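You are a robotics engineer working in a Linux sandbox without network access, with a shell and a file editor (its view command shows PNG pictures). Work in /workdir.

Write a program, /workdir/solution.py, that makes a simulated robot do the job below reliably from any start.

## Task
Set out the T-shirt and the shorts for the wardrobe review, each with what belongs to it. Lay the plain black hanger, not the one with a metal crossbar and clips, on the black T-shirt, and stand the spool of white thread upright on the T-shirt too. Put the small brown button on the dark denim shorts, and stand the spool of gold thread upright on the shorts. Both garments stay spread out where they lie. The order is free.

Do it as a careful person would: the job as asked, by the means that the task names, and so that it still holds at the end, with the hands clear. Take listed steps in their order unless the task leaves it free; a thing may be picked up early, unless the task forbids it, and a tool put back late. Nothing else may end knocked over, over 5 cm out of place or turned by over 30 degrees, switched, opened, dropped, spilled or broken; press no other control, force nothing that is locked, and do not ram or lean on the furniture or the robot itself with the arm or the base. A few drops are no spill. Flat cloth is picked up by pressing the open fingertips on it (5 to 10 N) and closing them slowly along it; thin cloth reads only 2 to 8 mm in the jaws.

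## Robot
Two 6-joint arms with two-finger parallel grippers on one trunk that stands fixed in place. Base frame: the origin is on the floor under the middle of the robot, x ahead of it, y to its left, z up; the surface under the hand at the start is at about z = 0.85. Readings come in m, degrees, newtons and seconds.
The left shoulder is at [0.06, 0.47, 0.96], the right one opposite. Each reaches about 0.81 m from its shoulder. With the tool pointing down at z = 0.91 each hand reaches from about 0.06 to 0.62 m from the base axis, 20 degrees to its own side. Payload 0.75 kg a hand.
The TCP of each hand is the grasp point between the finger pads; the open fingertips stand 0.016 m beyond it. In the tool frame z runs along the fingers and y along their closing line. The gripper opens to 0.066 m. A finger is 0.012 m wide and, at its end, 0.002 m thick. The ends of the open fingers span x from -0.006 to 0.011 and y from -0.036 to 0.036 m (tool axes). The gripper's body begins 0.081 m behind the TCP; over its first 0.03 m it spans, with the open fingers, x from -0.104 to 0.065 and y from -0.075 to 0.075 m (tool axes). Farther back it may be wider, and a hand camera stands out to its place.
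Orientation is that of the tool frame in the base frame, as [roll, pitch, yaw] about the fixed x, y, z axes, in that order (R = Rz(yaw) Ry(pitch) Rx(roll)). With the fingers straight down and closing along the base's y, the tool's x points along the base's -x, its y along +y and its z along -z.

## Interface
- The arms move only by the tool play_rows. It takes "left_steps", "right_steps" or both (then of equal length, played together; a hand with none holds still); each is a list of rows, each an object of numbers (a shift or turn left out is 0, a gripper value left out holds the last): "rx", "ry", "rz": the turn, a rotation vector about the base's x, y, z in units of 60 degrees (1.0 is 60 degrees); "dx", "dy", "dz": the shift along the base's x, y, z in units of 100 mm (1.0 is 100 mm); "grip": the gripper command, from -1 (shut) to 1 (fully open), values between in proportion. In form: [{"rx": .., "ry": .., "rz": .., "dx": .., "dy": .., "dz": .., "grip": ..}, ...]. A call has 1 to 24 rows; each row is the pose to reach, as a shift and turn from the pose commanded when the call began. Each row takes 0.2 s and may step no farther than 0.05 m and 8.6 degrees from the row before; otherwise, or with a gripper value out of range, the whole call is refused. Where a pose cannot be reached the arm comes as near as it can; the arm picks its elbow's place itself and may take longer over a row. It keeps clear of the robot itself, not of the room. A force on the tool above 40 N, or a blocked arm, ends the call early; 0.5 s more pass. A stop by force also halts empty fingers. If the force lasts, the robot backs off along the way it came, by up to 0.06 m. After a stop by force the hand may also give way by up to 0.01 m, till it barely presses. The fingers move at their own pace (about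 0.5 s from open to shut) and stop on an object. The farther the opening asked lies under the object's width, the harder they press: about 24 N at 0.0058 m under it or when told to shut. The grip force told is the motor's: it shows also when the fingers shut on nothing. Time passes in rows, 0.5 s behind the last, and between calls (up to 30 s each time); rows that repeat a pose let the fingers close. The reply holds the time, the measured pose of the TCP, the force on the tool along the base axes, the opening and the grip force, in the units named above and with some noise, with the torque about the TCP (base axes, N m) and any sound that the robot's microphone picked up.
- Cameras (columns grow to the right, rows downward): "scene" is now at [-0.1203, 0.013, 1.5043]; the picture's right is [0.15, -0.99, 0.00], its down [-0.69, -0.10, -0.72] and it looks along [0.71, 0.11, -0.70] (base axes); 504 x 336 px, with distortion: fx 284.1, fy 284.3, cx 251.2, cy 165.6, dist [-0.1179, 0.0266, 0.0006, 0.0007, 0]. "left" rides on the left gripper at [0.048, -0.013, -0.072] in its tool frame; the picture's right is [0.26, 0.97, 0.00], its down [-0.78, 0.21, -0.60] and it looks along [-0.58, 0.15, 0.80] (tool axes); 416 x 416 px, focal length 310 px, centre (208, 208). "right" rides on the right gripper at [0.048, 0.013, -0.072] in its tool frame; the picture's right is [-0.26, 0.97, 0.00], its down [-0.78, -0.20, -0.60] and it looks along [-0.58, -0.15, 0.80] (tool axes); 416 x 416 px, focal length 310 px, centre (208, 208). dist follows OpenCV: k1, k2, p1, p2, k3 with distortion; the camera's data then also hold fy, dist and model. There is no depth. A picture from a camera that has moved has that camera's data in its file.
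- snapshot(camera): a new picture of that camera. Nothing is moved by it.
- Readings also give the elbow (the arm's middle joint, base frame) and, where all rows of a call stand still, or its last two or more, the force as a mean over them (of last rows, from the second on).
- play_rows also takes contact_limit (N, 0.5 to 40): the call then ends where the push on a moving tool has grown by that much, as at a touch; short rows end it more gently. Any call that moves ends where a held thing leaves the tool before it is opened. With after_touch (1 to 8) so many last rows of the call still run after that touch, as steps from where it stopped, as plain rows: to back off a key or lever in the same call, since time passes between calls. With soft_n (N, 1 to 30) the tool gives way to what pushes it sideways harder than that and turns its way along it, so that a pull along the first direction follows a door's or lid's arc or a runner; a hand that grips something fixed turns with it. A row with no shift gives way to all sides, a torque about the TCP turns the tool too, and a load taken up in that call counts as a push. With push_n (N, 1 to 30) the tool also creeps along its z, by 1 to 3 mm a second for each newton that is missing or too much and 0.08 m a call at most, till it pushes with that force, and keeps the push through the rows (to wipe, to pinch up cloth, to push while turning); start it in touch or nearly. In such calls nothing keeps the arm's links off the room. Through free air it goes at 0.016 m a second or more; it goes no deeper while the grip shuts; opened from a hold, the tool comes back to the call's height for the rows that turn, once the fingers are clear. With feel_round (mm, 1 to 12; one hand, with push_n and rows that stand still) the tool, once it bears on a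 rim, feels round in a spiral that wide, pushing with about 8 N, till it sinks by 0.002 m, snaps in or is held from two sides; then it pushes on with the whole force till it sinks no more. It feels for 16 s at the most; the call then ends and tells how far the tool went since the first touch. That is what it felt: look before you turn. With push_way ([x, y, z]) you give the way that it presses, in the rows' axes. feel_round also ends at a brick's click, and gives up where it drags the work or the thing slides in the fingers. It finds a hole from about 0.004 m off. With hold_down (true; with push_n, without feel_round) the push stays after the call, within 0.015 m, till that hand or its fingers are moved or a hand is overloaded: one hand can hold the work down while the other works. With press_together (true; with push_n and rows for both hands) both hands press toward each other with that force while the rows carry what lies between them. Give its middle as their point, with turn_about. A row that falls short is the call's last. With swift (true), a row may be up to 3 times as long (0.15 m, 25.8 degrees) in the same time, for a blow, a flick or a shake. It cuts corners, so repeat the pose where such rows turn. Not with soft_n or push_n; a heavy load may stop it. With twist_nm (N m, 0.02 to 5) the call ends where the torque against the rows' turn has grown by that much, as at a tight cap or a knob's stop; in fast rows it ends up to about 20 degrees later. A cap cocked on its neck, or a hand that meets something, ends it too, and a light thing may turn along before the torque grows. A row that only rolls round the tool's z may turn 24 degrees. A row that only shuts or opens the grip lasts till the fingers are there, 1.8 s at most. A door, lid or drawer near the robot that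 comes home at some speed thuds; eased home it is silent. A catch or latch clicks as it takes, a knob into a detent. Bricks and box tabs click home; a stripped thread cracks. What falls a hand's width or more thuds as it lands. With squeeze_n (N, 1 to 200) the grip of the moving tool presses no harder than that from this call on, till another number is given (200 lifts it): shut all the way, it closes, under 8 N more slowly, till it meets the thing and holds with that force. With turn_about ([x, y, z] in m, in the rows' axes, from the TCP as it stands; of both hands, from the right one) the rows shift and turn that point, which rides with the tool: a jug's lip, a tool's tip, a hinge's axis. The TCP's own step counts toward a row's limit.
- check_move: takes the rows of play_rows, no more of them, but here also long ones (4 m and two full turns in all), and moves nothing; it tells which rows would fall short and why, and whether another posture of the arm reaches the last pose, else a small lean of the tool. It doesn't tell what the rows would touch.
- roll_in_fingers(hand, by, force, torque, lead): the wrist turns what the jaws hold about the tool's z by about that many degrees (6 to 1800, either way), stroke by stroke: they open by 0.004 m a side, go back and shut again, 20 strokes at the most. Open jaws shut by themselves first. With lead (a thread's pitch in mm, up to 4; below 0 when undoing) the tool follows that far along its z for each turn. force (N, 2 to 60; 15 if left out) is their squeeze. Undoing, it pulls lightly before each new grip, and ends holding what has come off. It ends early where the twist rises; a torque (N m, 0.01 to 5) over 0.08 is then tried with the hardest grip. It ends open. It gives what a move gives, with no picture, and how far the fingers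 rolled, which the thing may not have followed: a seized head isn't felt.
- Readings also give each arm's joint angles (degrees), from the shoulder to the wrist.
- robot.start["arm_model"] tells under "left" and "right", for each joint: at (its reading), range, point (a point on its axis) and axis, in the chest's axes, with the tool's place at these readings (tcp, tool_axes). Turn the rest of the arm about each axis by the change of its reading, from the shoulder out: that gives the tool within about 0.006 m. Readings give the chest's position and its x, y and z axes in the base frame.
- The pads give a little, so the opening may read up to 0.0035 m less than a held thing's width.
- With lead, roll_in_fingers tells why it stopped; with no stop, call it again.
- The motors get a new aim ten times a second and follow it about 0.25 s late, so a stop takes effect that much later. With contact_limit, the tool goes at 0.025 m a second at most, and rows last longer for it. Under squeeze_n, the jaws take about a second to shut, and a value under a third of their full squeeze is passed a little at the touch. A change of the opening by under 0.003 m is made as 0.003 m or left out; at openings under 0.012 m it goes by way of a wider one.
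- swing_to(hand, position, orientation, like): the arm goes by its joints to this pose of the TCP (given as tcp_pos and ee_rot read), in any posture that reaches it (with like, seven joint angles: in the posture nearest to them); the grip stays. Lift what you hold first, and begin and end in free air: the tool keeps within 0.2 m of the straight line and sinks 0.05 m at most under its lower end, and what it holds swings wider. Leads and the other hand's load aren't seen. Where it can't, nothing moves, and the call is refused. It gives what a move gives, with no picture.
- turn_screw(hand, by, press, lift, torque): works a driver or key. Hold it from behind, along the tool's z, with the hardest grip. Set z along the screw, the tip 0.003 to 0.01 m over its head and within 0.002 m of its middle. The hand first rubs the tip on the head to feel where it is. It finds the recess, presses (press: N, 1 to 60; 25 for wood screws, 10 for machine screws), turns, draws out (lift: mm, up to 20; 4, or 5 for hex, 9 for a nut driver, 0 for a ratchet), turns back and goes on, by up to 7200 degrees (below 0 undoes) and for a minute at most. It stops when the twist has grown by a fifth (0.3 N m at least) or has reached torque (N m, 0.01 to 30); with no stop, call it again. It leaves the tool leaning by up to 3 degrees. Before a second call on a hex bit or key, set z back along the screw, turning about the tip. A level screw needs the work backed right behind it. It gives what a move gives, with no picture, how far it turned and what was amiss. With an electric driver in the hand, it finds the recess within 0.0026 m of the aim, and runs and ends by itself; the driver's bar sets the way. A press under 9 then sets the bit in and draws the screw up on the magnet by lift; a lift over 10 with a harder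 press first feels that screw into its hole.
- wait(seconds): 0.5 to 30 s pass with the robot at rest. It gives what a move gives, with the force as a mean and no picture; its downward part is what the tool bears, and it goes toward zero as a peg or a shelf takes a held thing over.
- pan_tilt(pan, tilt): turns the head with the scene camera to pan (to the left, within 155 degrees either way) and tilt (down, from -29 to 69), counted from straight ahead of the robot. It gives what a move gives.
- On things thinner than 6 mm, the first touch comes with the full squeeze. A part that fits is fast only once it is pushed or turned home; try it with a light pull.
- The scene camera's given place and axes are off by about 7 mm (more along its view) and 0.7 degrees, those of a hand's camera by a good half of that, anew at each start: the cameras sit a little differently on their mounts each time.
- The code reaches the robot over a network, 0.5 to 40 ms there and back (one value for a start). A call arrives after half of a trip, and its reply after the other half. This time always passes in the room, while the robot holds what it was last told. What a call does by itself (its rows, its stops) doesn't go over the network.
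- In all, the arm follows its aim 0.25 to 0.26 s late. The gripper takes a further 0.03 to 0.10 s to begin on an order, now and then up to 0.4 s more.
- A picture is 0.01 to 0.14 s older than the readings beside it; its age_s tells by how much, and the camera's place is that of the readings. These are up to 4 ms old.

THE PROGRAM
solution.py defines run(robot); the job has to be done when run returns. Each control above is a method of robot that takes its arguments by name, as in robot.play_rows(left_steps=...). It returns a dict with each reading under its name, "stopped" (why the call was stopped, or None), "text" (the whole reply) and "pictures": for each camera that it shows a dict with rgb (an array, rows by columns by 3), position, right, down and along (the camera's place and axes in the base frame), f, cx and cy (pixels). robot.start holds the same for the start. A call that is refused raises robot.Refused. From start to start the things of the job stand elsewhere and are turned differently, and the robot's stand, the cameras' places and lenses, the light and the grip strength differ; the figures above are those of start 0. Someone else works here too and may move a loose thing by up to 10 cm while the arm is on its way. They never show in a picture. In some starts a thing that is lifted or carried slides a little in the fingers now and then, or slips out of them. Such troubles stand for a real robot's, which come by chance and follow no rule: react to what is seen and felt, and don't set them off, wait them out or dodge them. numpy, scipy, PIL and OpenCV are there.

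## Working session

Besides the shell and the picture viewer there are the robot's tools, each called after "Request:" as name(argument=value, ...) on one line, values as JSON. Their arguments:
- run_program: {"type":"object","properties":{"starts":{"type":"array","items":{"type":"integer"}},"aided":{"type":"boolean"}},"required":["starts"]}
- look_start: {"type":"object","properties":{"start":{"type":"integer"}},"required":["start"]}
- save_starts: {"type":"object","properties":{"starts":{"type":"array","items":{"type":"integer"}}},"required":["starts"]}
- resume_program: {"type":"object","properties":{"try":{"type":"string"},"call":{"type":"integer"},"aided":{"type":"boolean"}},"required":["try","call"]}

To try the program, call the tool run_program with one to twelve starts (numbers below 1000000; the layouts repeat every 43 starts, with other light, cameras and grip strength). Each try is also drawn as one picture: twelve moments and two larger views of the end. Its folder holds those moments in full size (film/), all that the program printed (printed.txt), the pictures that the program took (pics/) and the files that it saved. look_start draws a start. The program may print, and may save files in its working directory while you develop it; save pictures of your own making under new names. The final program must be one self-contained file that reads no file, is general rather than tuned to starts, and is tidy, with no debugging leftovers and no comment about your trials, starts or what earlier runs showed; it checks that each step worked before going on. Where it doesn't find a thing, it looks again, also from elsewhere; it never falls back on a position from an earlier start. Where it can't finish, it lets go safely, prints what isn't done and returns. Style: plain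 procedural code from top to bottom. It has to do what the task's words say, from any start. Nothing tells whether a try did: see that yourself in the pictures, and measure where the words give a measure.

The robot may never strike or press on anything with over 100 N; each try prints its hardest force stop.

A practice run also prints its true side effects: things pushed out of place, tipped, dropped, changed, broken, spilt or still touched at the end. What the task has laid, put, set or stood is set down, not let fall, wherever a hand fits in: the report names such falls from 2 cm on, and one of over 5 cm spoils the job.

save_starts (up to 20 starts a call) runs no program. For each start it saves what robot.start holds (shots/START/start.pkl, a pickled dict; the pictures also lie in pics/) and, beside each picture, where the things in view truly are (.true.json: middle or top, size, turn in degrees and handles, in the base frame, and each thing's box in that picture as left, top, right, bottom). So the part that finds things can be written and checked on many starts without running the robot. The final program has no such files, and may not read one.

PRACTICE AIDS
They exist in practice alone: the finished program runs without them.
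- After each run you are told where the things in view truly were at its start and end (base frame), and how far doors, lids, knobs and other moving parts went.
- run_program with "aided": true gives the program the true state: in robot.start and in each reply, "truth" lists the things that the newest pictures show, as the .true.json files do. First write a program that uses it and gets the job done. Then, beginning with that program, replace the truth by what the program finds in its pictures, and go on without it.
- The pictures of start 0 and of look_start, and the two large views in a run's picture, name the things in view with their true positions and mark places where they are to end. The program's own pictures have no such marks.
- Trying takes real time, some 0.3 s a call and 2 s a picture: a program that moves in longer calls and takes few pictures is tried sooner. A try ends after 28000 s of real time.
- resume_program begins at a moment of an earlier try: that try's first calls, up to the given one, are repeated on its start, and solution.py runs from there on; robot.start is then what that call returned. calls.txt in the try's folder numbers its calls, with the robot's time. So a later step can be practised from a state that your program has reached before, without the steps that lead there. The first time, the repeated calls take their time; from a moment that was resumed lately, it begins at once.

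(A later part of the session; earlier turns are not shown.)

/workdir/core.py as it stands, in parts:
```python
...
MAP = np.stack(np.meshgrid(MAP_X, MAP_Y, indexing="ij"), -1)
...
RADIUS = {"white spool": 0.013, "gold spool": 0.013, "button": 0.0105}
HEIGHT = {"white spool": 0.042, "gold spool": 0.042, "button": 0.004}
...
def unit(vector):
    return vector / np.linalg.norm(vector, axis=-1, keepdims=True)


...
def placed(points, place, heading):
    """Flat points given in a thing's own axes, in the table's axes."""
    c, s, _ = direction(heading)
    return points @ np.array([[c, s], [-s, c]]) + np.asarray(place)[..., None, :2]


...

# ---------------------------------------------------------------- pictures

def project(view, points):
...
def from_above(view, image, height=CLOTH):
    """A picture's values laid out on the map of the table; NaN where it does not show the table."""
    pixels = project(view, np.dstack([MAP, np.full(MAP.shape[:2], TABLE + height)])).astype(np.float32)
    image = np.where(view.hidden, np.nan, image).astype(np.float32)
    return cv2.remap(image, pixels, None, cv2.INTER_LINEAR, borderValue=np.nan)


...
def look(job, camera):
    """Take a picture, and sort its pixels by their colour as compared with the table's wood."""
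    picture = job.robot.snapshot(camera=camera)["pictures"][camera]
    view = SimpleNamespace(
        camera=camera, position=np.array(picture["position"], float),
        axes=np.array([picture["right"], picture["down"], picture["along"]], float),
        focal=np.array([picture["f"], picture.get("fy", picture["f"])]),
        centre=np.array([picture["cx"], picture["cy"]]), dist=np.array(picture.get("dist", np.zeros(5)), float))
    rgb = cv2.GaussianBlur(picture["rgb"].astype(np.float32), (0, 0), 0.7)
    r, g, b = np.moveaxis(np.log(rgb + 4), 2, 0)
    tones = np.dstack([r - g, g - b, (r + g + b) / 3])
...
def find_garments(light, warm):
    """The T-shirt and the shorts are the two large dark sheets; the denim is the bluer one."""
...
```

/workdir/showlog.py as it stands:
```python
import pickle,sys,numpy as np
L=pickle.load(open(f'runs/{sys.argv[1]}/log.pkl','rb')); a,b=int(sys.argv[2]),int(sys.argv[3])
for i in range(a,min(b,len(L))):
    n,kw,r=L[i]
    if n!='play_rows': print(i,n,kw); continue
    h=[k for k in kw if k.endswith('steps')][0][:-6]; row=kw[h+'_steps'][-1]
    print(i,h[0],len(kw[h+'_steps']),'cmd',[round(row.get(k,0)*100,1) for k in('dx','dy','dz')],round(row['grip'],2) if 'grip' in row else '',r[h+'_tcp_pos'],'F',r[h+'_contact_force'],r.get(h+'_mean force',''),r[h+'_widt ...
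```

Request:
run_program(starts=[1,2,8,10], aided=true)

```text
start 1: the program ran to its end; ended at 133 s after 101 calls; force stops 0; side effects: none; picture: runs/009_start1/film.png
truly, at the start (base frame, m): T-shirt hanger middle [0.466, -0.01, 0.854], turned -90.0 degrees; black T-shirt middle [0.548, -0.47, 0.852], its own corners (two of the hem, then the upper outer ends) [[0.26, -0.235, 0.852], [0.26, -0.705, 0.852], [0.727, -0.78, 0.851], [0.728, -0.161, 0.851]], the middle of its top edge [0.812, -0.47, 0.852], 100% lying open; thread spool middle [0.658, -0.055, 0.871], turned -38.0 degrees; button middle [0.418, 0.287, 0.852], turned -98.0 degrees; denim shorts middle [0.649, 0.35, 0.853], its own corners (two of the hem, then the upper outer ends) [[0.463, 0.613, 0.852], [0.463, 0.087, 0.852], [0.837, 0.151, 0.855], [0.837, 0.547, 0.859]], the middle of its top edge [0.838, 0.35, 0.852], 100% lying open; gold topstitching thread middle [0.259, 0.459, 0.871], turned 5.0 degrees
truly, at the end (base frame, m): T-shirt hanger middle [0.423, -0.024, 0.854], turned -90.0 degrees; black T-shirt middle [0.548, -0.47, 0.852], its own corners (two of the hem, then the upper outer ends) [[0.26, -0.235, 0.852], [0.26, -0.705, 0.852], [0.727, -0.78, 0.851], [0.728, -0.161, 0.851]], the middle of its top edge [0.812, -0.47, 0.852], 100% lying open; thread spool middle [0.658, -0.055, 0.871], turned -38.0 degrees; button middle [0.621, 0.429, 0.857], turned -96.0 degrees; denim shorts middle [0.649, 0.35, 0.853], its own corners (two of the hem, then the upper outer ends) [[0.463, 0.613, 0.852], [0.463, 0.087, 0.852], [0.837, 0.15, 0.853], [0.837, 0.548, 0.858]], the middle of its top edge [0.838, 0.35, 0.852], 100% lying open; gold topstitching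 thread middle [0.3, 0.393, 0.871], turned -11.0 degrees
Setback: stopped in row 4 (right hand): the held thing left the tool; the commanded pose is now the measured one
Setback: the white spool has moved
Setback: the gold spool has moved

start 2: the program ran to its end; ended at 203 s after 160 calls; force stops 0; side effects: none; picture: runs/009_start2/film.png
truly, at the start (base frame, m): T-shirt hanger middle [0.466, -0.11, 0.854], turned -90.0 degrees; black T-shirt middle [0.548, -0.57, 0.852], its own corners (two of the hem, then the upper outer ends) [[0.26, -0.335, 0.852], [0.26, -0.805, 0.852], [0.728, -0.88, 0.851], [0.728, -0.261, 0.851]], the middle of its top edge [0.812, -0.57, 0.852], 100% lying open; thread spool middle [0.705, -0.122, 0.871], turned 108.0 degrees; button middle [0.302, 0.232, 0.852], turned -159.0 degrees; denim shorts middle [0.649, 0.25, 0.853], its own corners (two of the hem, then the upper outer ends) [[0.463, 0.513, 0.852], [0.463, -0.013, 0.852], [0.837, 0.051, 0.855], [0.837, 0.448, 0.859]], the middle of its top edge [0.837, 0.25, 0.852], 100% lying open; gold topstitching thread middle [0.397, 0.337, 0.871], turned -175.0 degrees
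truly, at the end (base frame, m): T-shirt hanger middle [0.574, -0.608, 0.858], turned -134.0 degrees; black T-shirt middle [0.548, -0.57, 0.852], its own corners (two of the hem, then the upper outer ends) [[0.26, -0.335, 0.852], [0.26, -0.805, 0.852], [0.728, -0.88, 0.851], [0.727, -0.261, 0.851]], the middle of its top edge [0.812, -0.57, 0.852], 100% lying open; thread spool middle [0.436, -0.455, 0.875], turned 111.0 degrees; button middle [0.549, 0.37, 0.857], turned -161.0 degrees; denim shorts middle [0.649, 0.25, 0.853], its own corners (two of the hem, then the upper outer ends) [[0.463, 0.514, 0.852], [0.463, -0.013, 0.852], [0.837, 0.05, 0.853], [0.837, 0.449, 0.857]], the middle of its top edge [0.837, 0.25, 0.852], 100% lying open; gold topstitching thread middle [0.61, 0.346, 0.876], turned -177.0 degrees

start 8: the program ran to its end; ended at 193 s after 153 calls; force stops 1, the hardest at 40 N; side effects: none; picture: runs/009_start8/film.png
truly, at the start (base frame, m): T-shirt hanger middle [0.466, -0.01, 0.854], turned -90.0 degrees; black T-shirt middle [0.548, -0.47, 0.852], its own corners (two of the hem, then the upper outer ends) [[0.26, -0.235, 0.852], [0.26, -0.705, 0.852], [0.728, -0.78, 0.851], [0.728, -0.161, 0.851]], the middle of its top edge [0.812, -0.47, 0.852], 100% lying open; thread spool middle [0.635, 0.058, 0.871], turned 75.0 degrees; button middle [0.409, 0.386, 0.852], turned -48.0 degrees; denim shorts middle [0.649, 0.35, 0.853], its own corners (two of the hem, then the upper outer ends) [[0.463, 0.613, 0.852], [0.463, 0.087, 0.852], [0.837, 0.151, 0.855], [0.837, 0.548, 0.859]], the middle of its top edge [0.837, 0.35, 0.852], 100% lying open; gold topstitching thread middle [0.28, 0.323, 0.871],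 turned -5.0 degrees
truly, at the end (base frame, m): T-shirt hanger middle [0.614, -0.528, 0.858], turned -134.0 degrees; black T-shirt middle [0.548, -0.47, 0.852], its own corners (two of the hem, then the upper outer ends) [[0.26, -0.235, 0.852], [0.26, -0.705, 0.852], [0.728, -0.78, 0.851], [0.728, -0.161, 0.851]], the middle of its top edge [0.812, -0.47, 0.852], 100% lying open; thread spool middle [0.635, 0.058, 0.871], turned 75.0 degrees; button middle [0.582, 0.247, 0.857], turned -44.0 degrees; denim shorts middle [0.649, 0.35, 0.853], its own corners (two of the hem, then the upper outer ends) [[0.463, 0.613, 0.852], [0.463, 0.086, 0.852], [0.837, 0.15, 0.853], [0.837, 0.549, 0.857]], the middle of its top edge [0.837, 0.35, 0.852], 100% lying open; gold topstitching thread middle [0.636, 0.451, 0.876], turned 5.0 degrees
Setback: stopped in row 2 (left hand): the force on the tool passed its limit at 40 N (the readings are from after the stop); the commanded pose is now the measured one

start 10: the program ran to its end; ended at 183 s after 141 calls; force stops 0; side effects: none; picture: runs/009_start10/film.png
truly, at the start (base frame, m): T-shirt hanger middle [0.466, -0.11, 0.854], turned -90.0 degrees; black T-shirt middle [0.548, -0.57, 0.852], its own corners (two of the hem, then the upper outer ends) [[0.26, -0.335, 0.852], [0.26, -0.805, 0.852], [0.727, -0.88, 0.851], [0.728, -0.261, 0.851]], the middle of its top edge [0.812, -0.57, 0.852], 100% lying open; thread spool middle [0.727, -0.099, 0.871], turned 57.0 degrees; button middle [0.319, 0.286, 0.852], turned 59.0 degrees; denim shorts middle [0.649, 0.25, 0.853], its own corners (two of the hem, then the upper outer ends) [[0.463, 0.513, 0.852], [0.463, -0.013, 0.852],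 [0.837, 0.051, 0.855], [0.837, 0.447, 0.859]], the middle of its top edge [0.838, 0.25, 0.852], 100% lying open; gold topstitching thread middle [0.314, 0.43, 0.871], turned -118.0 degrees
truly, at the end (base frame, m): T-shirt hanger middle [0.607, -0.598, 0.858], turned -135.0 degrees; black T-shirt middle [0.548, -0.57, 0.852], its own corners (two of the hem, then the upper outer ends) [[0.26, -0.335, 0.852], [0.26, -0.805, 0.852], [0.727, -0.88, 0.851], [0.728, -0.261, 0.851]], the middle of its top edge [0.812, -0.57, 0.852], 100% lying open; thread spool middle [0.727, -0.099, 0.871], turned 57.0 degrees; button middle [0.561, 0.382, 0.857], turned 59.0 degrees; denim shorts middle [0.649, 0.25, 0.853], its own corners (two of the hem, then the upper outer ends) [[0.463, 0.513, 0.852], [0.463, -0.014, 0.852], [0.837, 0.05, 0.853], [0.837, 0.448, 0.857]], the middle of its top edge [0.838, 0.25, 0.852], 100% lying open; gold topstitching thread middle [0.62, 0.356, 0.876], turned -118.0 degrees
Setback: the white spool has moved
```

```bash
cd /workdir && for s in 1 2 8 10; do echo == $s; grep -v "leg\|^\[.*\] {" runs/009_start$s/trace.txt | sed 's/  */ /g; s/gold topstitching thread/gold/; s/[()]//g' | cut -c1-150; done
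```

```text
== 1
[8] hanger [ 0.344 -0.005 0.854]
[12] seen hanger [ 0.3601, -0.0197, 0.8482], 2.5, 1.0 [-0.0097 -0.0007 0.0103] 0.89
[14] seen hanger [ 0.3638, -0.0064, 0.8487], 1.9, 0.99 [-0.0097 -0.0007 0.0104] 0.96
[22] closed hanger 0.0047 [ 0.3602 -0.0177 0.8662]
[23] MARK closed hanger [ 0.3602 -0.0177 0.8662] ['T-shirt hanger', [0.463, -0.01, 0.854], 'dz 0.0122', 90, [0.85, 0.858]]
[23] spot [ 0.49415846 -0.38918695] 39 1
[27] PRINT Setback: stopped in row 4 right hand: the held thing left the tool; the commanded pose is now the measured one
[33] white spool [ 0.626 -0.043 0.871]
[36] seen white spool [ 0.6586, -0.0592, 0.8638], [-0.02, 0.03, 1. ], 0.95 [-0.0097 -0.0007 0.0104] 0.96
[38] seen white spool [ 0.6644, -0.0551, 0.8629], [0.03, 0.05, 1. ], 0.79 [-0.0097 -0.0007 0.0104] 0.96
[43] seen white spool [ 0.791 , -0.0269, 0.8843], [0.08, 0.98, 0.19], 0.75 [-0.0097 -0.0007 0.0104] 0.96
[43] PRINT Setback: the white spool has moved
[52] gold spool [0.246 0.468 0.871]
[55] seen gold spool [0.2629, 0.4529, 0.8729], [-0.07, 0.02, 1. ], 0.87 [-0.001 0.0016 0.0018] 0.95
[57] seen gold spool [0.2981, 0.4035, 0.8722], [0. , 0.05, 1. ], 0.93 [-0.001 0.0016 0.0018] 0.95
[57] PRINT Setback: the gold spool has moved
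[62] button [0.416 0.302 0.852]
[65] seen button [0.42 , 0.2805, 0.8478], [ 0.05, -0.03, 1. ], 0.94 [-0.001 0.0016 0.0018] 0.95
[67] seen button [0.4205, 0.2833, 0.849 ], [ 0.05, -0.03, 1. ], 0.95 [-0.001 0.0016 0.0018] 0.95
[69] seen button [0.4214, 0.284 , 0.8495], [ 0.06, -0.01, 1. ], 0.94 [-0.001 0.0016 0.0018] 0.95
[76] closed button 0.0205 [0.4204 0.2813 0.8669]
[77] MARK closed button [0.4204 0.2813 0.8669] ['button', [0.417, 0.284, 0.852], 'dz 0.0149', 0, [0.85, 0.854]]
[77] spot [0.622 0.428] -28 0
[85] MARK carried [0.6227 0.4262 0.8993] ['button', [0.62, 0.428, 0.885], 'dz 0.0143', 0, [0.883, 0.887]]
[91] down [0.6243 0.4267 0.8745] 0.8759 0.0221
[92] MARK release [0.6243 0.4267 0.8745] ['button', [0.621, 0.429, 0.86], 'dz 0.0145', 0, [0.858, 0.862]]
[96] seen button [0.623 , 0.4252, 0.855 ], [-0., 0., 1.], 0.94 [-0.001 0.0016 0.0018] 0.95
== 2
[9] hanger [ 0.357 -0.114 0.854]
[13] seen hanger [ 0.3607, -0.0933, 0.8536], -1.8, 0.97 [-0.01 -0.0043 0.0038] 0.81
[15] seen hanger [ 0.3589, -0.0881, 0.8503], -2.8, 1.0 [-0.01 -0.0043 0.0037] 0.97
[27] closed hanger 0.005 [ 0.3526 -0.0921 0.8676]
[28] MARK closed hanger [ 0.3526 -0.0921 0.8676] ['T-shirt hanger', [0.461, -0.109, 0.854], 'dz 0.0136', 90, [0.85, 0.858]]
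[28] spot [ 0.50646345 -0.52178929] 44 0
[42] down [ 0.5083 -0.5235 0.8765] 0.8766 0.023
[43] MARK release [ 0.5083 -0.5235 0.8765] ['T-shirt hanger', [0.574, -0.608, 0.86], 'dz 0.0165', 92, [0.849, 0.871]]
[49] MARK hanger laid [ 0.4701 -0.5656 1.0498] []
[49] white spool [ 0.709 -0.128 0.871]
[53] seen white spool [ 0.7092, -0.1241, 0.8777], [-0.01, -0.05, 1. ], 0.95 [-0.01 -0.0043 0.0037] 0.97
[55] seen white spool [ 0.709 , -0.126 , 0.8766], [ 0.02, -0.05, 1. ], 0.95 [-0.01 -0.0043 0.0037] 0.97
[58] seen white spool [ 0.7127, -0.1223, 0.8717], [ 0.01, -0.06, 1. ], 0.73 [-0.01 -0.0043 0.0037] 0.97
[61] closed white spool 0.0217 [ 0.714 -0.1232 0.8802]
[62] MARK closed white spool [ 0.714 -0.1232 0.8802] ['thread spool', [0.705, -0.124, 0.871], 'dz 0.0092', 0, [0.85, 0.892]]
[62] spot [ 0.442 -0.46 ] 28 48
[71] MARK carried [ 0.4428 -0.4603 0.9164] ['thread spool', [0.434, -0.457, 0.908], 'dz 0.0084', 3, [0.886, 0.93]]
[78] down [ 0.442 -0.4603 0.8899] 0.8892 0.0137
[79] MARK release [ 0.442 -0.4603 0.8899] ['thread spool', [0.434, -0.456, 0.882], 'dz 0.0079', 4, [0.86, 0.904]]
[84] seen white spool [ 0.4398, -0.4624, 0.8805], [-0.05, -0.04, 1. ], 0.96 [-0.01 -0.0043 0.0037] 0.97
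[86] gold spool [0.394 0.334 0.871]
[89] seen gold spool [0.4084, 0.3395, 0.8722], [-0.13, -0.03, 0.99], 0.88 [-0.0012 -0. -0.0008] 0.76
[91] seen gold spool [0.4036, 0.3369, 0.8713], [-0.06, -0.03, 1. ], 0.91 [-0.0011 -0. -0.0007] 0.88
[93] seen gold spool [0.401 , 0.3356, 0.8704], [-0.05, -0.03, 1. ], 0.94 [-0.0014 0.0001 -0.0007] 1.0
[96] closed gold spool 0.0249 [0.3998 0.3357 0.8764]
[97] MARK closed gold spool [0.3998 0.3357 0.8764] ['gold', [0.397, 0.337, 0.871], 'dz 0.0054', 0, [0.85, 0.892]]
[97] spot [0.61 0.344] -20 0
[104] MARK carried [0.6103 0.3434 0.9082] ['gold', [0.608, 0.346, 0.903], 'dz 0.0052', 1, [0.882, 0.924]]
[109] down [0.6119 0.3437 0.8862] 0.8854 0.0222
[110] MARK release [0.6119 0.3437 0.8862] ['gold', [0.61, 0.346, 0.881], 'dz 0.0052', 1, [0.86, 0.902]]
[114] seen gold spool [0.6151, 0.3446, 0.8775], [-0.05, -0.05, 1. ], 0.87 [-0.0014 0.0001 -0.0007] 1.0
[116] button [0.297 0.228 0.852]
[121] seen button [0.3141, 0.2275, 0.8497], [ 0.03, -0.04, 1. ], 0.94 [-0.0014 0.0001 -0.0007] 1.0
[123] seen button [0.3086, 0.2275, 0.8493], [ 0.02, -0.01, 1. ], 0.95 [-0.0014 0.0001 -0.0007] 1.0
[125] seen button [0.3067, 0.2263, 0.85 ], [ 0.03, -0.05, 1. ], 0.94 [-0.0014 0.0001 -0.0007] 1.0
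[134] closed button 0.0206 [0.3115 0.2317 0.8656]
[135] MARK closed button [0.3115 0.2317 0.8656] ['button', [0.307, 0.238, 0.852], 'dz 0.0136', 0, [0.85, 0.854]]
[135] spot [0.55 0.368] -43 0
[142] MARK carried [0.5501 0.3666 0.8986] ['button', [0.547, 0.37, 0.885], 'dz 0.0136', 2, [0.882, 0.887]]
[149] down [0.5523 0.3668 0.8727] 0.8746 0.0207
[150] MARK release [0.5523 0.3668 0.8727] ['button', [0.549, 0.37, 0.859], 'dz 0.0137', 2, [0.857, 0.861]]
[155] seen button [0.555, 0.37 , 0.854], [-0.02, 0.01, 1. ], 0.93 [-0.0014 0.0001 -0.0007] 1.0
== 8
[8] hanger [ 0.382 -0.019 0.854]
[12] seen hanger [ 0.368 , -0.011 , 0.8484], -3.3, 1.0 [ 0.0008 0.0037 -0.001 ] 0.95
[14] seen hanger [ 0.363 , -0.0283, 0.8543], -2.9, 0.99 [ 0.0008 0.0037 -0.001 ] 0.95
[28] closed hanger 0.005 [ 0.3654 -0.0093 0.865 ]
[29] MARK closed hanger [ 0.3654 -0.0093 0.865 ] ['T-shirt hanger', [0.47, -0.01, 0.854], 'dz 0.0110', 90, [0.85, 0.858]]
[29] spot [ 0.5344572 -0.44970086] 43 1
[44] down [ 0.5398 -0.4515 0.874 ] 0.874 0.0194
[45] MARK release [ 0.5398 -0.4515 0.874 ] ['T-shirt hanger', [0.614, -0.528, 0.858], 'dz 0.0160', 91, [0.848, 0.869]]
[51] MARK hanger laid [ 0.5038 -0.4914 1.0413] []
[51] white spool [0.667 0.05 0.871]
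[55] seen white spool [0.6403, 0.0636, 0.875 ], [0.05, 0.1 , 0.99], 0.92 [-0.0087 -0.0044 0.0051] 1.0
[57] seen white spool [0.6441, 0.0642, 0.8731], [0.04, 0.11, 0.99], 0.82 [-0.0087 -0.0044 0.0051] 1.0
[60] seen white spool [0.6425, 0.0652, 0.8744], [0.08, 0.08, 0.99], 0.74 [-0.0087 -0.0044 0.0051] 1.0
[65] PRINT Setback: stopped in row 2 left hand: the force on the tool passed its limit at 40 N the readings are from after the stop; the commanded pos
[73] gold spool [0.306 0.319 0.871]
[77] seen gold spool [0.2709, 0.3027, 0.8752], [-0.1 , 0.13, 0.99], 0.88 [-0.0087 -0.0044 0.0051] 1.0
[79] seen gold spool [0.2707, 0.3136, 0.8706], [0.04, 0.08, 1. ], 0.91 [-0.0087 -0.0044 0.0051] 1.0
[81] seen gold spool [0.2752, 0.3184, 0.8701], [0.04, 0.07, 1. ], 0.93 [-0.0087 -0.0044 0.0051] 1.0
[83] closed gold spool 0.0254 [0.2747 0.3191 0.878 ]
[84] MARK closed gold spool [0.2747 0.3191 0.878 ] ['gold', [0.28, 0.323, 0.871], 'dz 0.0070', 0, [0.85, 0.892]]
[84] spot [0.634 0.452] -39 0
[93] MARK carried [0.6369 0.4494 0.91 ] ['gold', [0.636, 0.448, 0.904], 'dz 0.0060', 6, [0.881, 0.926]]
[98] down [0.6365 0.4501 0.885 ] 0.887 0.0292
[99] MARK release [0.6365 0.4501 0.885 ] ['gold', [0.636, 0.449, 0.879], 'dz 0.0060', 6, [0.856, 0.901]]
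[106] seen gold spool [0.6389, 0.4488, 0.8749], [-0.09, 0.07, 0.99], 0.83 [-0.0087 -0.0044 0.0051] 1.0
[107] button [0.437 0.38 0.852]
[112] seen button [0.4058, 0.3679, 0.8518], [0.01, 0.01, 1. ], 0.95 [-0.0087 -0.0044 0.0051] 1.0
[114] seen button [0.4076, 0.3791, 0.8476], [0.07, 0.01, 1. ], 0.93 [-0.0087 -0.0044 0.0051] 1.0
[116] seen button [0.4091, 0.3821, 0.8488], [0.09, 0.05, 0.99], 0.93 [-0.0087 -0.0044 0.0051] 1.0
[128] closed button 0.0205 [0.4108 0.3775 0.8668]
[129] MARK closed button [0.4108 0.3775 0.8668] ['button', [0.408, 0.381, 0.852], 'dz 0.0148', 1, [0.85, 0.854]]
[129] spot [0.586 0.248] -17 1
[136] MARK carried [0.5862 0.2472 0.8992] ['button', [0.582, 0.248, 0.884], 'dz 0.0152', 3, [0.881, 0.886]]
[142] down [0.5861 0.2459 0.8764] 0.8758 0.0226
[143] MARK release [0.5861 0.2459 0.8764] ['button', [0.582, 0.247, 0.861], 'dz 0.0154', 3, [0.858, 0.863]]
[147] seen button [0.5813, 0.242 , 0.8569], [ 0.02, -0.04, 1. ], 0.94 [-0.0087 -0.0044 0.0051] 1.0
== 10
[8] hanger [ 0.368 -0.111 0.854]
[12] seen hanger [ 0.3776, -0.1086, 0.8501], -2.9, 0.98 [-0.0034 0.0002 -0.0001] 0.82
[14] seen hanger [ 0.3663, -0.1147, 0.8559], -1.8, 0.97 [-0.0033 0.0002 -0.0003] 0.98
[24] closed hanger 0.0046 [ 0.3706 -0.1077 0.8651]
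[25] MARK closed hanger [ 0.3706 -0.1077 0.8651] ['T-shirt hanger', [0.477, -0.11, 0.854], 'dz 0.0111', 90, [0.85, 0.858]]
[25] spot [ 0.52518234 -0.5280241 ] 44 1
[39] down [ 0.5281 -0.5279 0.875 ] 0.8741 0.0211
[40] MARK release [ 0.5281 -0.5279 0.875 ] ['T-shirt hanger', [0.607, -0.598, 0.864], 'dz 0.0110', 90, [0.853, 0.875]]
[46] MARK hanger laid [ 0.4913 -0.5719 1.0457] []
[46] white spool [ 0.737 -0.095 0.871]
[50] seen white spool [ 0.7287, -0.0923, 0.8764], [-0.06, -0. , 1. ], 0.95 [-0.0033 0.0002 -0.0003] 0.98
[52] seen white spool [ 0.8334, -0.0188, 0.8533], [0.02, 0.99, 0.11], 0.77 [-0.0033 0.0002 -0.0003] 0.98
[52] PRINT Setback: the white spool has moved
[61] gold spool [0.323 0.428 0.871]
[64] seen gold spool [0.3172, 0.4298, 0.8742], [-0.08, -0.02, 1. ], 0.87 [ 0.0047 -0.0024 -0.0036] 0.99
[66] seen gold spool [0.317 , 0.43 , 0.8724], [-0.01, -0.01, 1. ], 0.91 [ 0.0047 -0.0024 -0.0036] 0.99
[68] seen gold spool [0.3174, 0.4302, 0.871 ], [-0., -0., 1.], 0.94 [ 0.0047 -0.0024 -0.0036] 0.99
[69] closed gold spool 0.0238 [0.3177 0.4302 0.8804]
[70] MARK closed gold spool [0.3177 0.4302 0.8804] ['gold', [0.314, 0.43, 0.871], 'dz 0.0094', 0, [0.85, 0.892]]
[70] spot [0.622 0.356] -9 0
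[77] MARK carried [0.6239 0.3565 0.9119] ['gold', [0.62, 0.356, 0.902], 'dz 0.0099', 0, [0.881, 0.923]]
[83] down [0.6236 0.3561 0.8888] 0.8894 0.025
[84] MARK release [0.6236 0.3561 0.8888] ['gold', [0.62, 0.356, 0.879], 'dz 0.0098', 0, [0.858, 0.9]]
[88] seen gold spool [0.6233, 0.3575, 0.8768], [-0.06, -0.04, 1. ], 0.87 [ 0.0047 -0.0024 -0.0036] 0.99
[90] button [0.326 0.282 0.852]
[95] seen button [0.3237, 0.2845, 0.8462], [ 0.03, -0.04, 1. ], 0.94 [ 0.0047 -0.0024 -0.0036] 0.99
[97] seen button [0.3233, 0.2852, 0.8487], [ 0.07, -0.03, 1. ], 0.94 [ 0.0047 -0.0024 -0.0036] 0.99
[99] seen button [0.3233, 0.2852, 0.8496], [ 0.07, -0.05, 1. ], 0.94 [ 0.0047 -0.0024 -0.0036] 0.99
[116] closed button 0.0205 [0.3242 0.2838 0.8664]
[117] MARK closed button [0.3242 0.2838 0.8664] ['button', [0.319, 0.285, 0.852], 'dz 0.0144', 0, [0.85, 0.854]]
[117] spot [0.562 0.38 ] -35 2
[124] MARK carried [0.5624 0.3797 0.8985] ['button', [0.558, 0.382, 0.884], 'dz 0.0145', 1, [0.882, 0.886]]
[130] down [0.5651 0.3794 0.876 ] 0.8754 0.0217
[131] MARK release [0.5651 0.3794 0.876 ] ['button', [0.561, 0.382, 0.861], 'dz 0.0150', 1, [0.86, 0.863]]
[136] seen button [0.5638, 0.3807, 0.8545], [-0. , 0.02, 1. ], 0.92 [ 0.0047 -0.0024 -0.0036] 0.99
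```

```bash
cd /workdir && cat > pics.py <<'E'
import pickle,sys,numpy as np,cv2
# usage: pics.py out cols scale run:idx run:idx ...   (idx = log index, or the last picture before it)
ims=[];cache={}
for a in sys.argv[4:]:
    run,idxs=a.split(':')
    L=cache.setdefault(run,pickle.load(open(f'runs/{run}/log.pkl','rb')))
    for i in idxs.split(','):
        i=min(int(i),len(L)-1)
        while L[i][0]!='snapshot': i-=1
        im=list(L[i][2]['pictures'].values())[0]['rgb'][:,:,::-1].copy()
        s=float(sys.argv[3]); im=cv2.resize(im,None,fx=s,fy=s,interpolation=cv2.INTER_AREA if s<1 else cv2.INTER_CUBIC)
        cv2.putText(im,f'{run[4:]}:{i}',(3,14),0,.5,(0,0,255),1); ims.append(im)
c=int(sys.argv[2]);H=max(i.shape[0] for i in ims);W=max(i.shape[1] for i in ims)
m=np.zeros((-(-len(ims)//c)*H,c*W,3),np.uint8)
for k,i in enumerate(ims): m[k//c*H:k//c*H+i.shape[0],k%c*W:k%c*W+i.shape[1]]=i
cv2.imwrite(sys.argv[1],m)
E
python3 pics.py tmp/a.png 4 0.75 009_start1:35,37,42 009_start2:57,61 009_start8:56,59,66 009_start10:49,51,45 009_start2:83; python3 showlog.py 009_start8 56 68; python3 showlog.py 009_start1 20 30;  python3 showlog.py 009_start1 37 43
```

```text
56 snapshot {'camera': 'left'}
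57 l 5 cmd [36.2, -21.6, -26.4]  [0.6427, 0.0615, 0.8818] F [-30.5, 21.5, -1.2]  0.066 
58 l 2 cmd [1.4, 2.7, 0.3]  [0.6445, 0.0633, 0.8815] F [-16.2, 9.8, 0.1]  0.066 
59 snapshot {'camera': 'left'}
60 l 2 cmd [-2.0, 1.9, 1.9]  [0.6433, 0.0649, 0.8742] F [21.8, -15.9, 1.3]  0.066 
61 l 2 cmd [-0.8, 0.3, 9.2]  [0.6422, 0.0662, 0.8744] F [21.1, -14.4, -1.3]  0.066 
62 l 2 cmd [0.3, -1.0, 9.0]  [0.6422, 0.0666, 0.8746] F [11.8, -8.6, -4.1]  0.066 
63 l 2 cmd [0.3, -1.4, 8.8]  [0.6432, 0.0667, 0.8786] F [18.9, -12.0, -5.7]  0.066 
64 l 8 cmd [0, 0, 0] -1.0 [0.6439, 0.0669, 0.8805] F [19.8, -13.1, 2.2] [24.95, -16.25, -3.78] 0.0535 stopped in row 2 (left hand): the force on the tool passed its limit at 40 N (the readings are from after the stop); the commanded pose is now the measured one
65 snapshot {'camera': 'left'}
66 l 5 cmd [0, 0, 0] 1.0 [0.6437, 0.0665, 0.8799] F [15.2, -11.0, 2.6] [7.99, -6.07, 1.04] 0.066 
67 l 3 cmd [-25.4, 17.6, 39.4]  [0.6189, 0.0844, 0.9033] F [28.0, -19.4, -1.7]  0.066 
20 r 2 cmd [-0.0, 0.0, -2.0]  [0.3644, -0.0197, 0.8664] F [8.6, 12.0, 15.2]  0.0403 
21 r 8 cmd [0, 0, 0] -1.0 [0.3602, -0.0177, 0.8662] F [5.0, 11.9, 13.3] [0.17, 3.39, 12.5] 0.0047 
22 snapshot {'camera': 'right'}
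23 r 4 cmd [0.0, 0.0, 33.0]  [0.3609, -0.022, 0.8775] F [-6.8, -8.6, -5.6]  0.0047 
24 r 3 cmd [-0.7, 4.3, 21.7]  [0.362, -0.0199, 0.8887] F [-0.2, -0.1, -9.5]  0.0047 
25 r 2 cmd [-1.8, 2.2, 10.5]  [0.3617, -0.0176, 0.8999] F [-0.4, 0.0, -9.1]  0.0047 
26 r 4 cmd [-41.9, -17.9, -0.7]  [0.3201, -0.0334, 0.9075] F [0.4, -0.5, -0.6]  0.0 stopped in row 4 (right hand): the held thing left the tool; the commanded pose is now the measured one
27 snapshot {'camera': 'left'}
28 l 5 cmd [0, 0, 0] 1.0 [0.2725, 0.6816, 1.0939] F [-2.8, -1.1, -2.5] [-2.14, -1.4, -2.1] 0.066 
29 snapshot {'camera': 'right'}
37 snapshot {'camera': 'right'}
38 r 5 cmd [42.8, 30.4, -14.9]  [0.6692, -0.0542, 0.8783] F [-1.4, -0.5, 3.5]  0.066 
39 r 2 cmd [-4.8, -0.9, -6.4]  [0.6646, -0.0563, 0.8682] F [4.8, 2.3, 3.4]  0.066 
40 r 2 cmd [-0.2, 1.2, 3.7]  [0.6634, -0.0558, 0.8669] F [10.1, 7.1, 3.1]  0.066 
41 r 2 cmd [1.0, 0.7, 5.0]  [0.6631, -0.0553, 0.8662] F [9.8, 5.1, 1.7]  0.066 
42 snapshot {'camera': 'right'}
```

View /workdir/tmp/a.png

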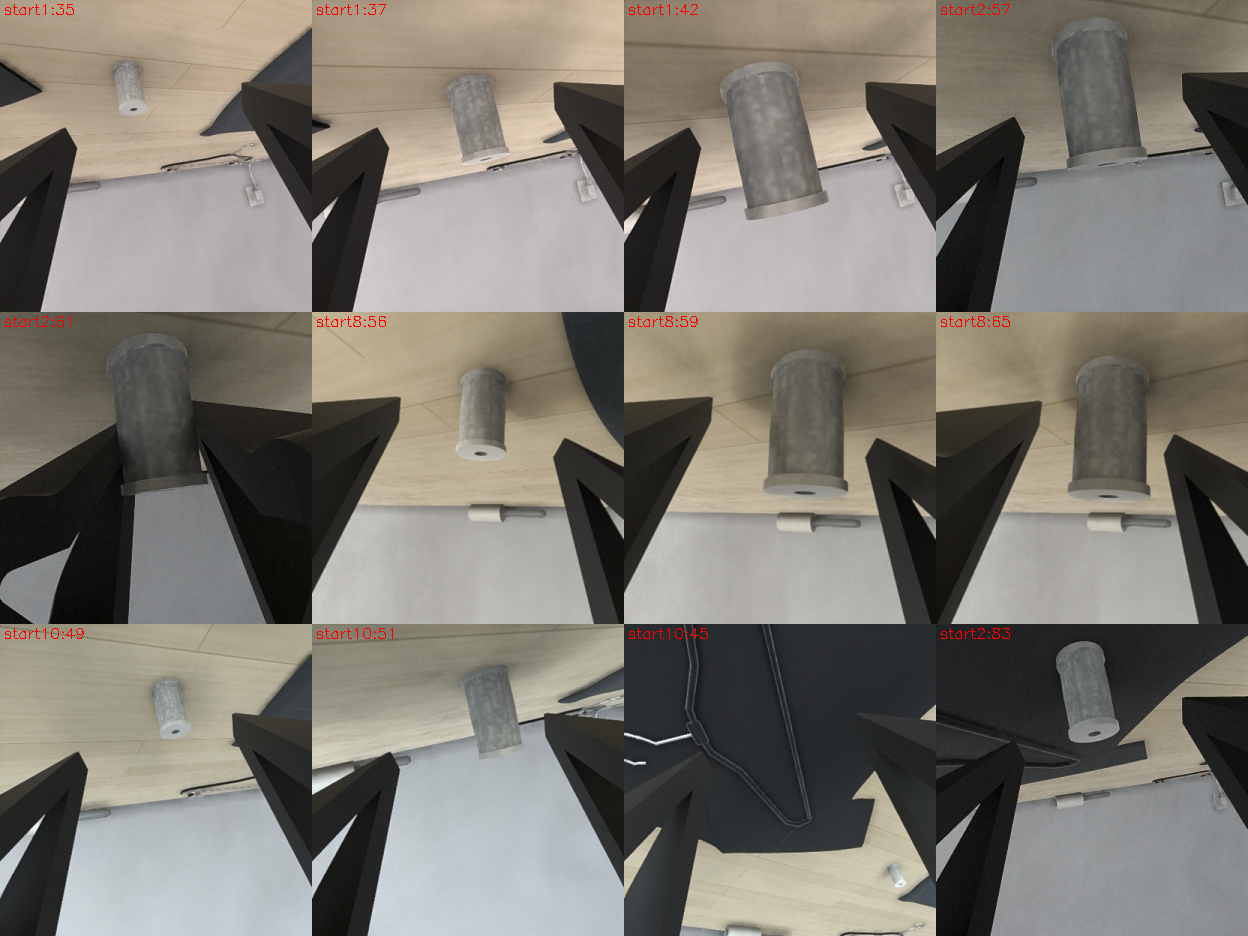

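```bash
cd /workdir && cat > offline.py <<'E'
import pickle,numpy as np,cv2,time
from types import SimpleNamespace as NS
import core as C
C.trace=lambda *a:None
class Fake:
    def __init__(s): s.r=None
    def snapshot(s,camera): return s.r
def newjob():
    j=NS(robot=Fake(),now=None,wood={},mount={h:NS(lit=0,offset=np.zeros(3),quality=0) for h in C.SHOULDER},cloth=np.full(C.MAP.shape[:2],-1.0),things={})
    j.scene=j
    return j
def views(run,only=None):
    """yield (index, view, rgb, truth dict, job) for all pictures of a run, in order"""
    L=pickle.load(open(f'runs/{run}/log.pkl','rb')); job=newjob(); seen=[]
    for i,(n,kw,r) in enumerate(L):
        if n!='snapshot': job.now=r; continue
        job.robot.r=r; v=C.look(job,kw['camera'])
        if kw['camera']=='scene' and len(seen)<2:
            seen.append(v)
            if len(seen)==2:
                l=[C.from_above(s,s.light) for s in seen]; w=[C.from_above(s,s.warm) for s in seen]
                f=np.isfinite(l[0])&~(np.isfinite(l[1])&(C.MAP[...,1]<0))
                G=C.find_garments(np.where(f,*l),np.where(f,*w))
                if G: job.cloth=np.maximum(*(g.inside for g in G.values())); job.garments=G
        yield i,v,r['pictures'][kw['camera']]['rgb'],{t['name']:t for t in r.get('truth',[])},job
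def draw(view,rgb,f):
    im=rgb.copy()
    if f is None: return im
    if f.name=='hanger':
        P=C.placed(C.HANGER_SHAPE,f.place,f.heading); 
        for u in C.project(view,np.c_[P,np.full(len(P),f.place[2])]): cv2.circle(im,(int(u[0]),int(u[1])),1,(255,0,0),-1)
        return im
    a=f.axis; s=C.unit(np.cross(a,[.6,.64,.48])); t=np.linspace(0,6.283,30)[:,None]
    for e in(-1,1):
        P=f.place+e*C.HEIGHT[f.name]/2*a+C.RADIUS[f.name]*(np.cos(t)*s+np.sin(t)*np.cross(a,s))
        cv2.polylines(im,[(C.project(view,P)*16).astype(np.int32)],True,(255,0,0),1,cv2.LINE_AA,4)
    return im
def sheet(ims,cols,out='tmp/a.png',scale=1):
    ims=[cv2.resize(i,None,fx=scale,fy=scale,interpolation=cv2.INTER_AREA if scale<1 else cv2.INTER_CUBIC) for i in ims]
    H=max(i.shape[0] for i in ims);W=max(i.shape[1] for i in ims)
    m=np.zeros((-(-len(ims)//cols)*H,cols*W,3),np.uint8)
    for k,i in enumerate(ims):
        if i.ndim==2: i=np.dstack([np.clip(np.nan_to_num(i)*255,0,255).astype(np.uint8)]*3)
        m[k//cols*H:k//cols*H+i.shape[0],k%cols*W:k%cols*W+i.shape[1]]=i
    cv2.imwrite(out,m[:,:,::-1])
TN={'white spool':'thread spool','gold spool':'gold topstitching thread','button':'button','hanger':'T-shirt hanger'}
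E
cat > t4.py <<'E'
from offline import *
ims=[]
for run,idx in (('009_start2',(12,48,'s')),('009_start8',(11,50,'s')),('009_start10',(11,45,'s'))):
    V=list(views(run))
    sc=[x for x in V if x[1].camera=='scene'][2]
    for k in idx:
        i,v,rgb,T,job=sc if k=='s' else [x for x in V if x[0]==k][0]
        u=np.clip(v.light*50+190,0,255).astype(np.uint8)
        d=np.abs(u.astype(np.float32)-cv2.medianBlur(u,9 if v.camera=='scene' else 41))/50
        if k!=idx[0]: ims.append(rgb)
        ims.append(d/0.4)
sheet(ims,5,scale=.6)
E
python3 t4.py
```

```text
(no output)
```

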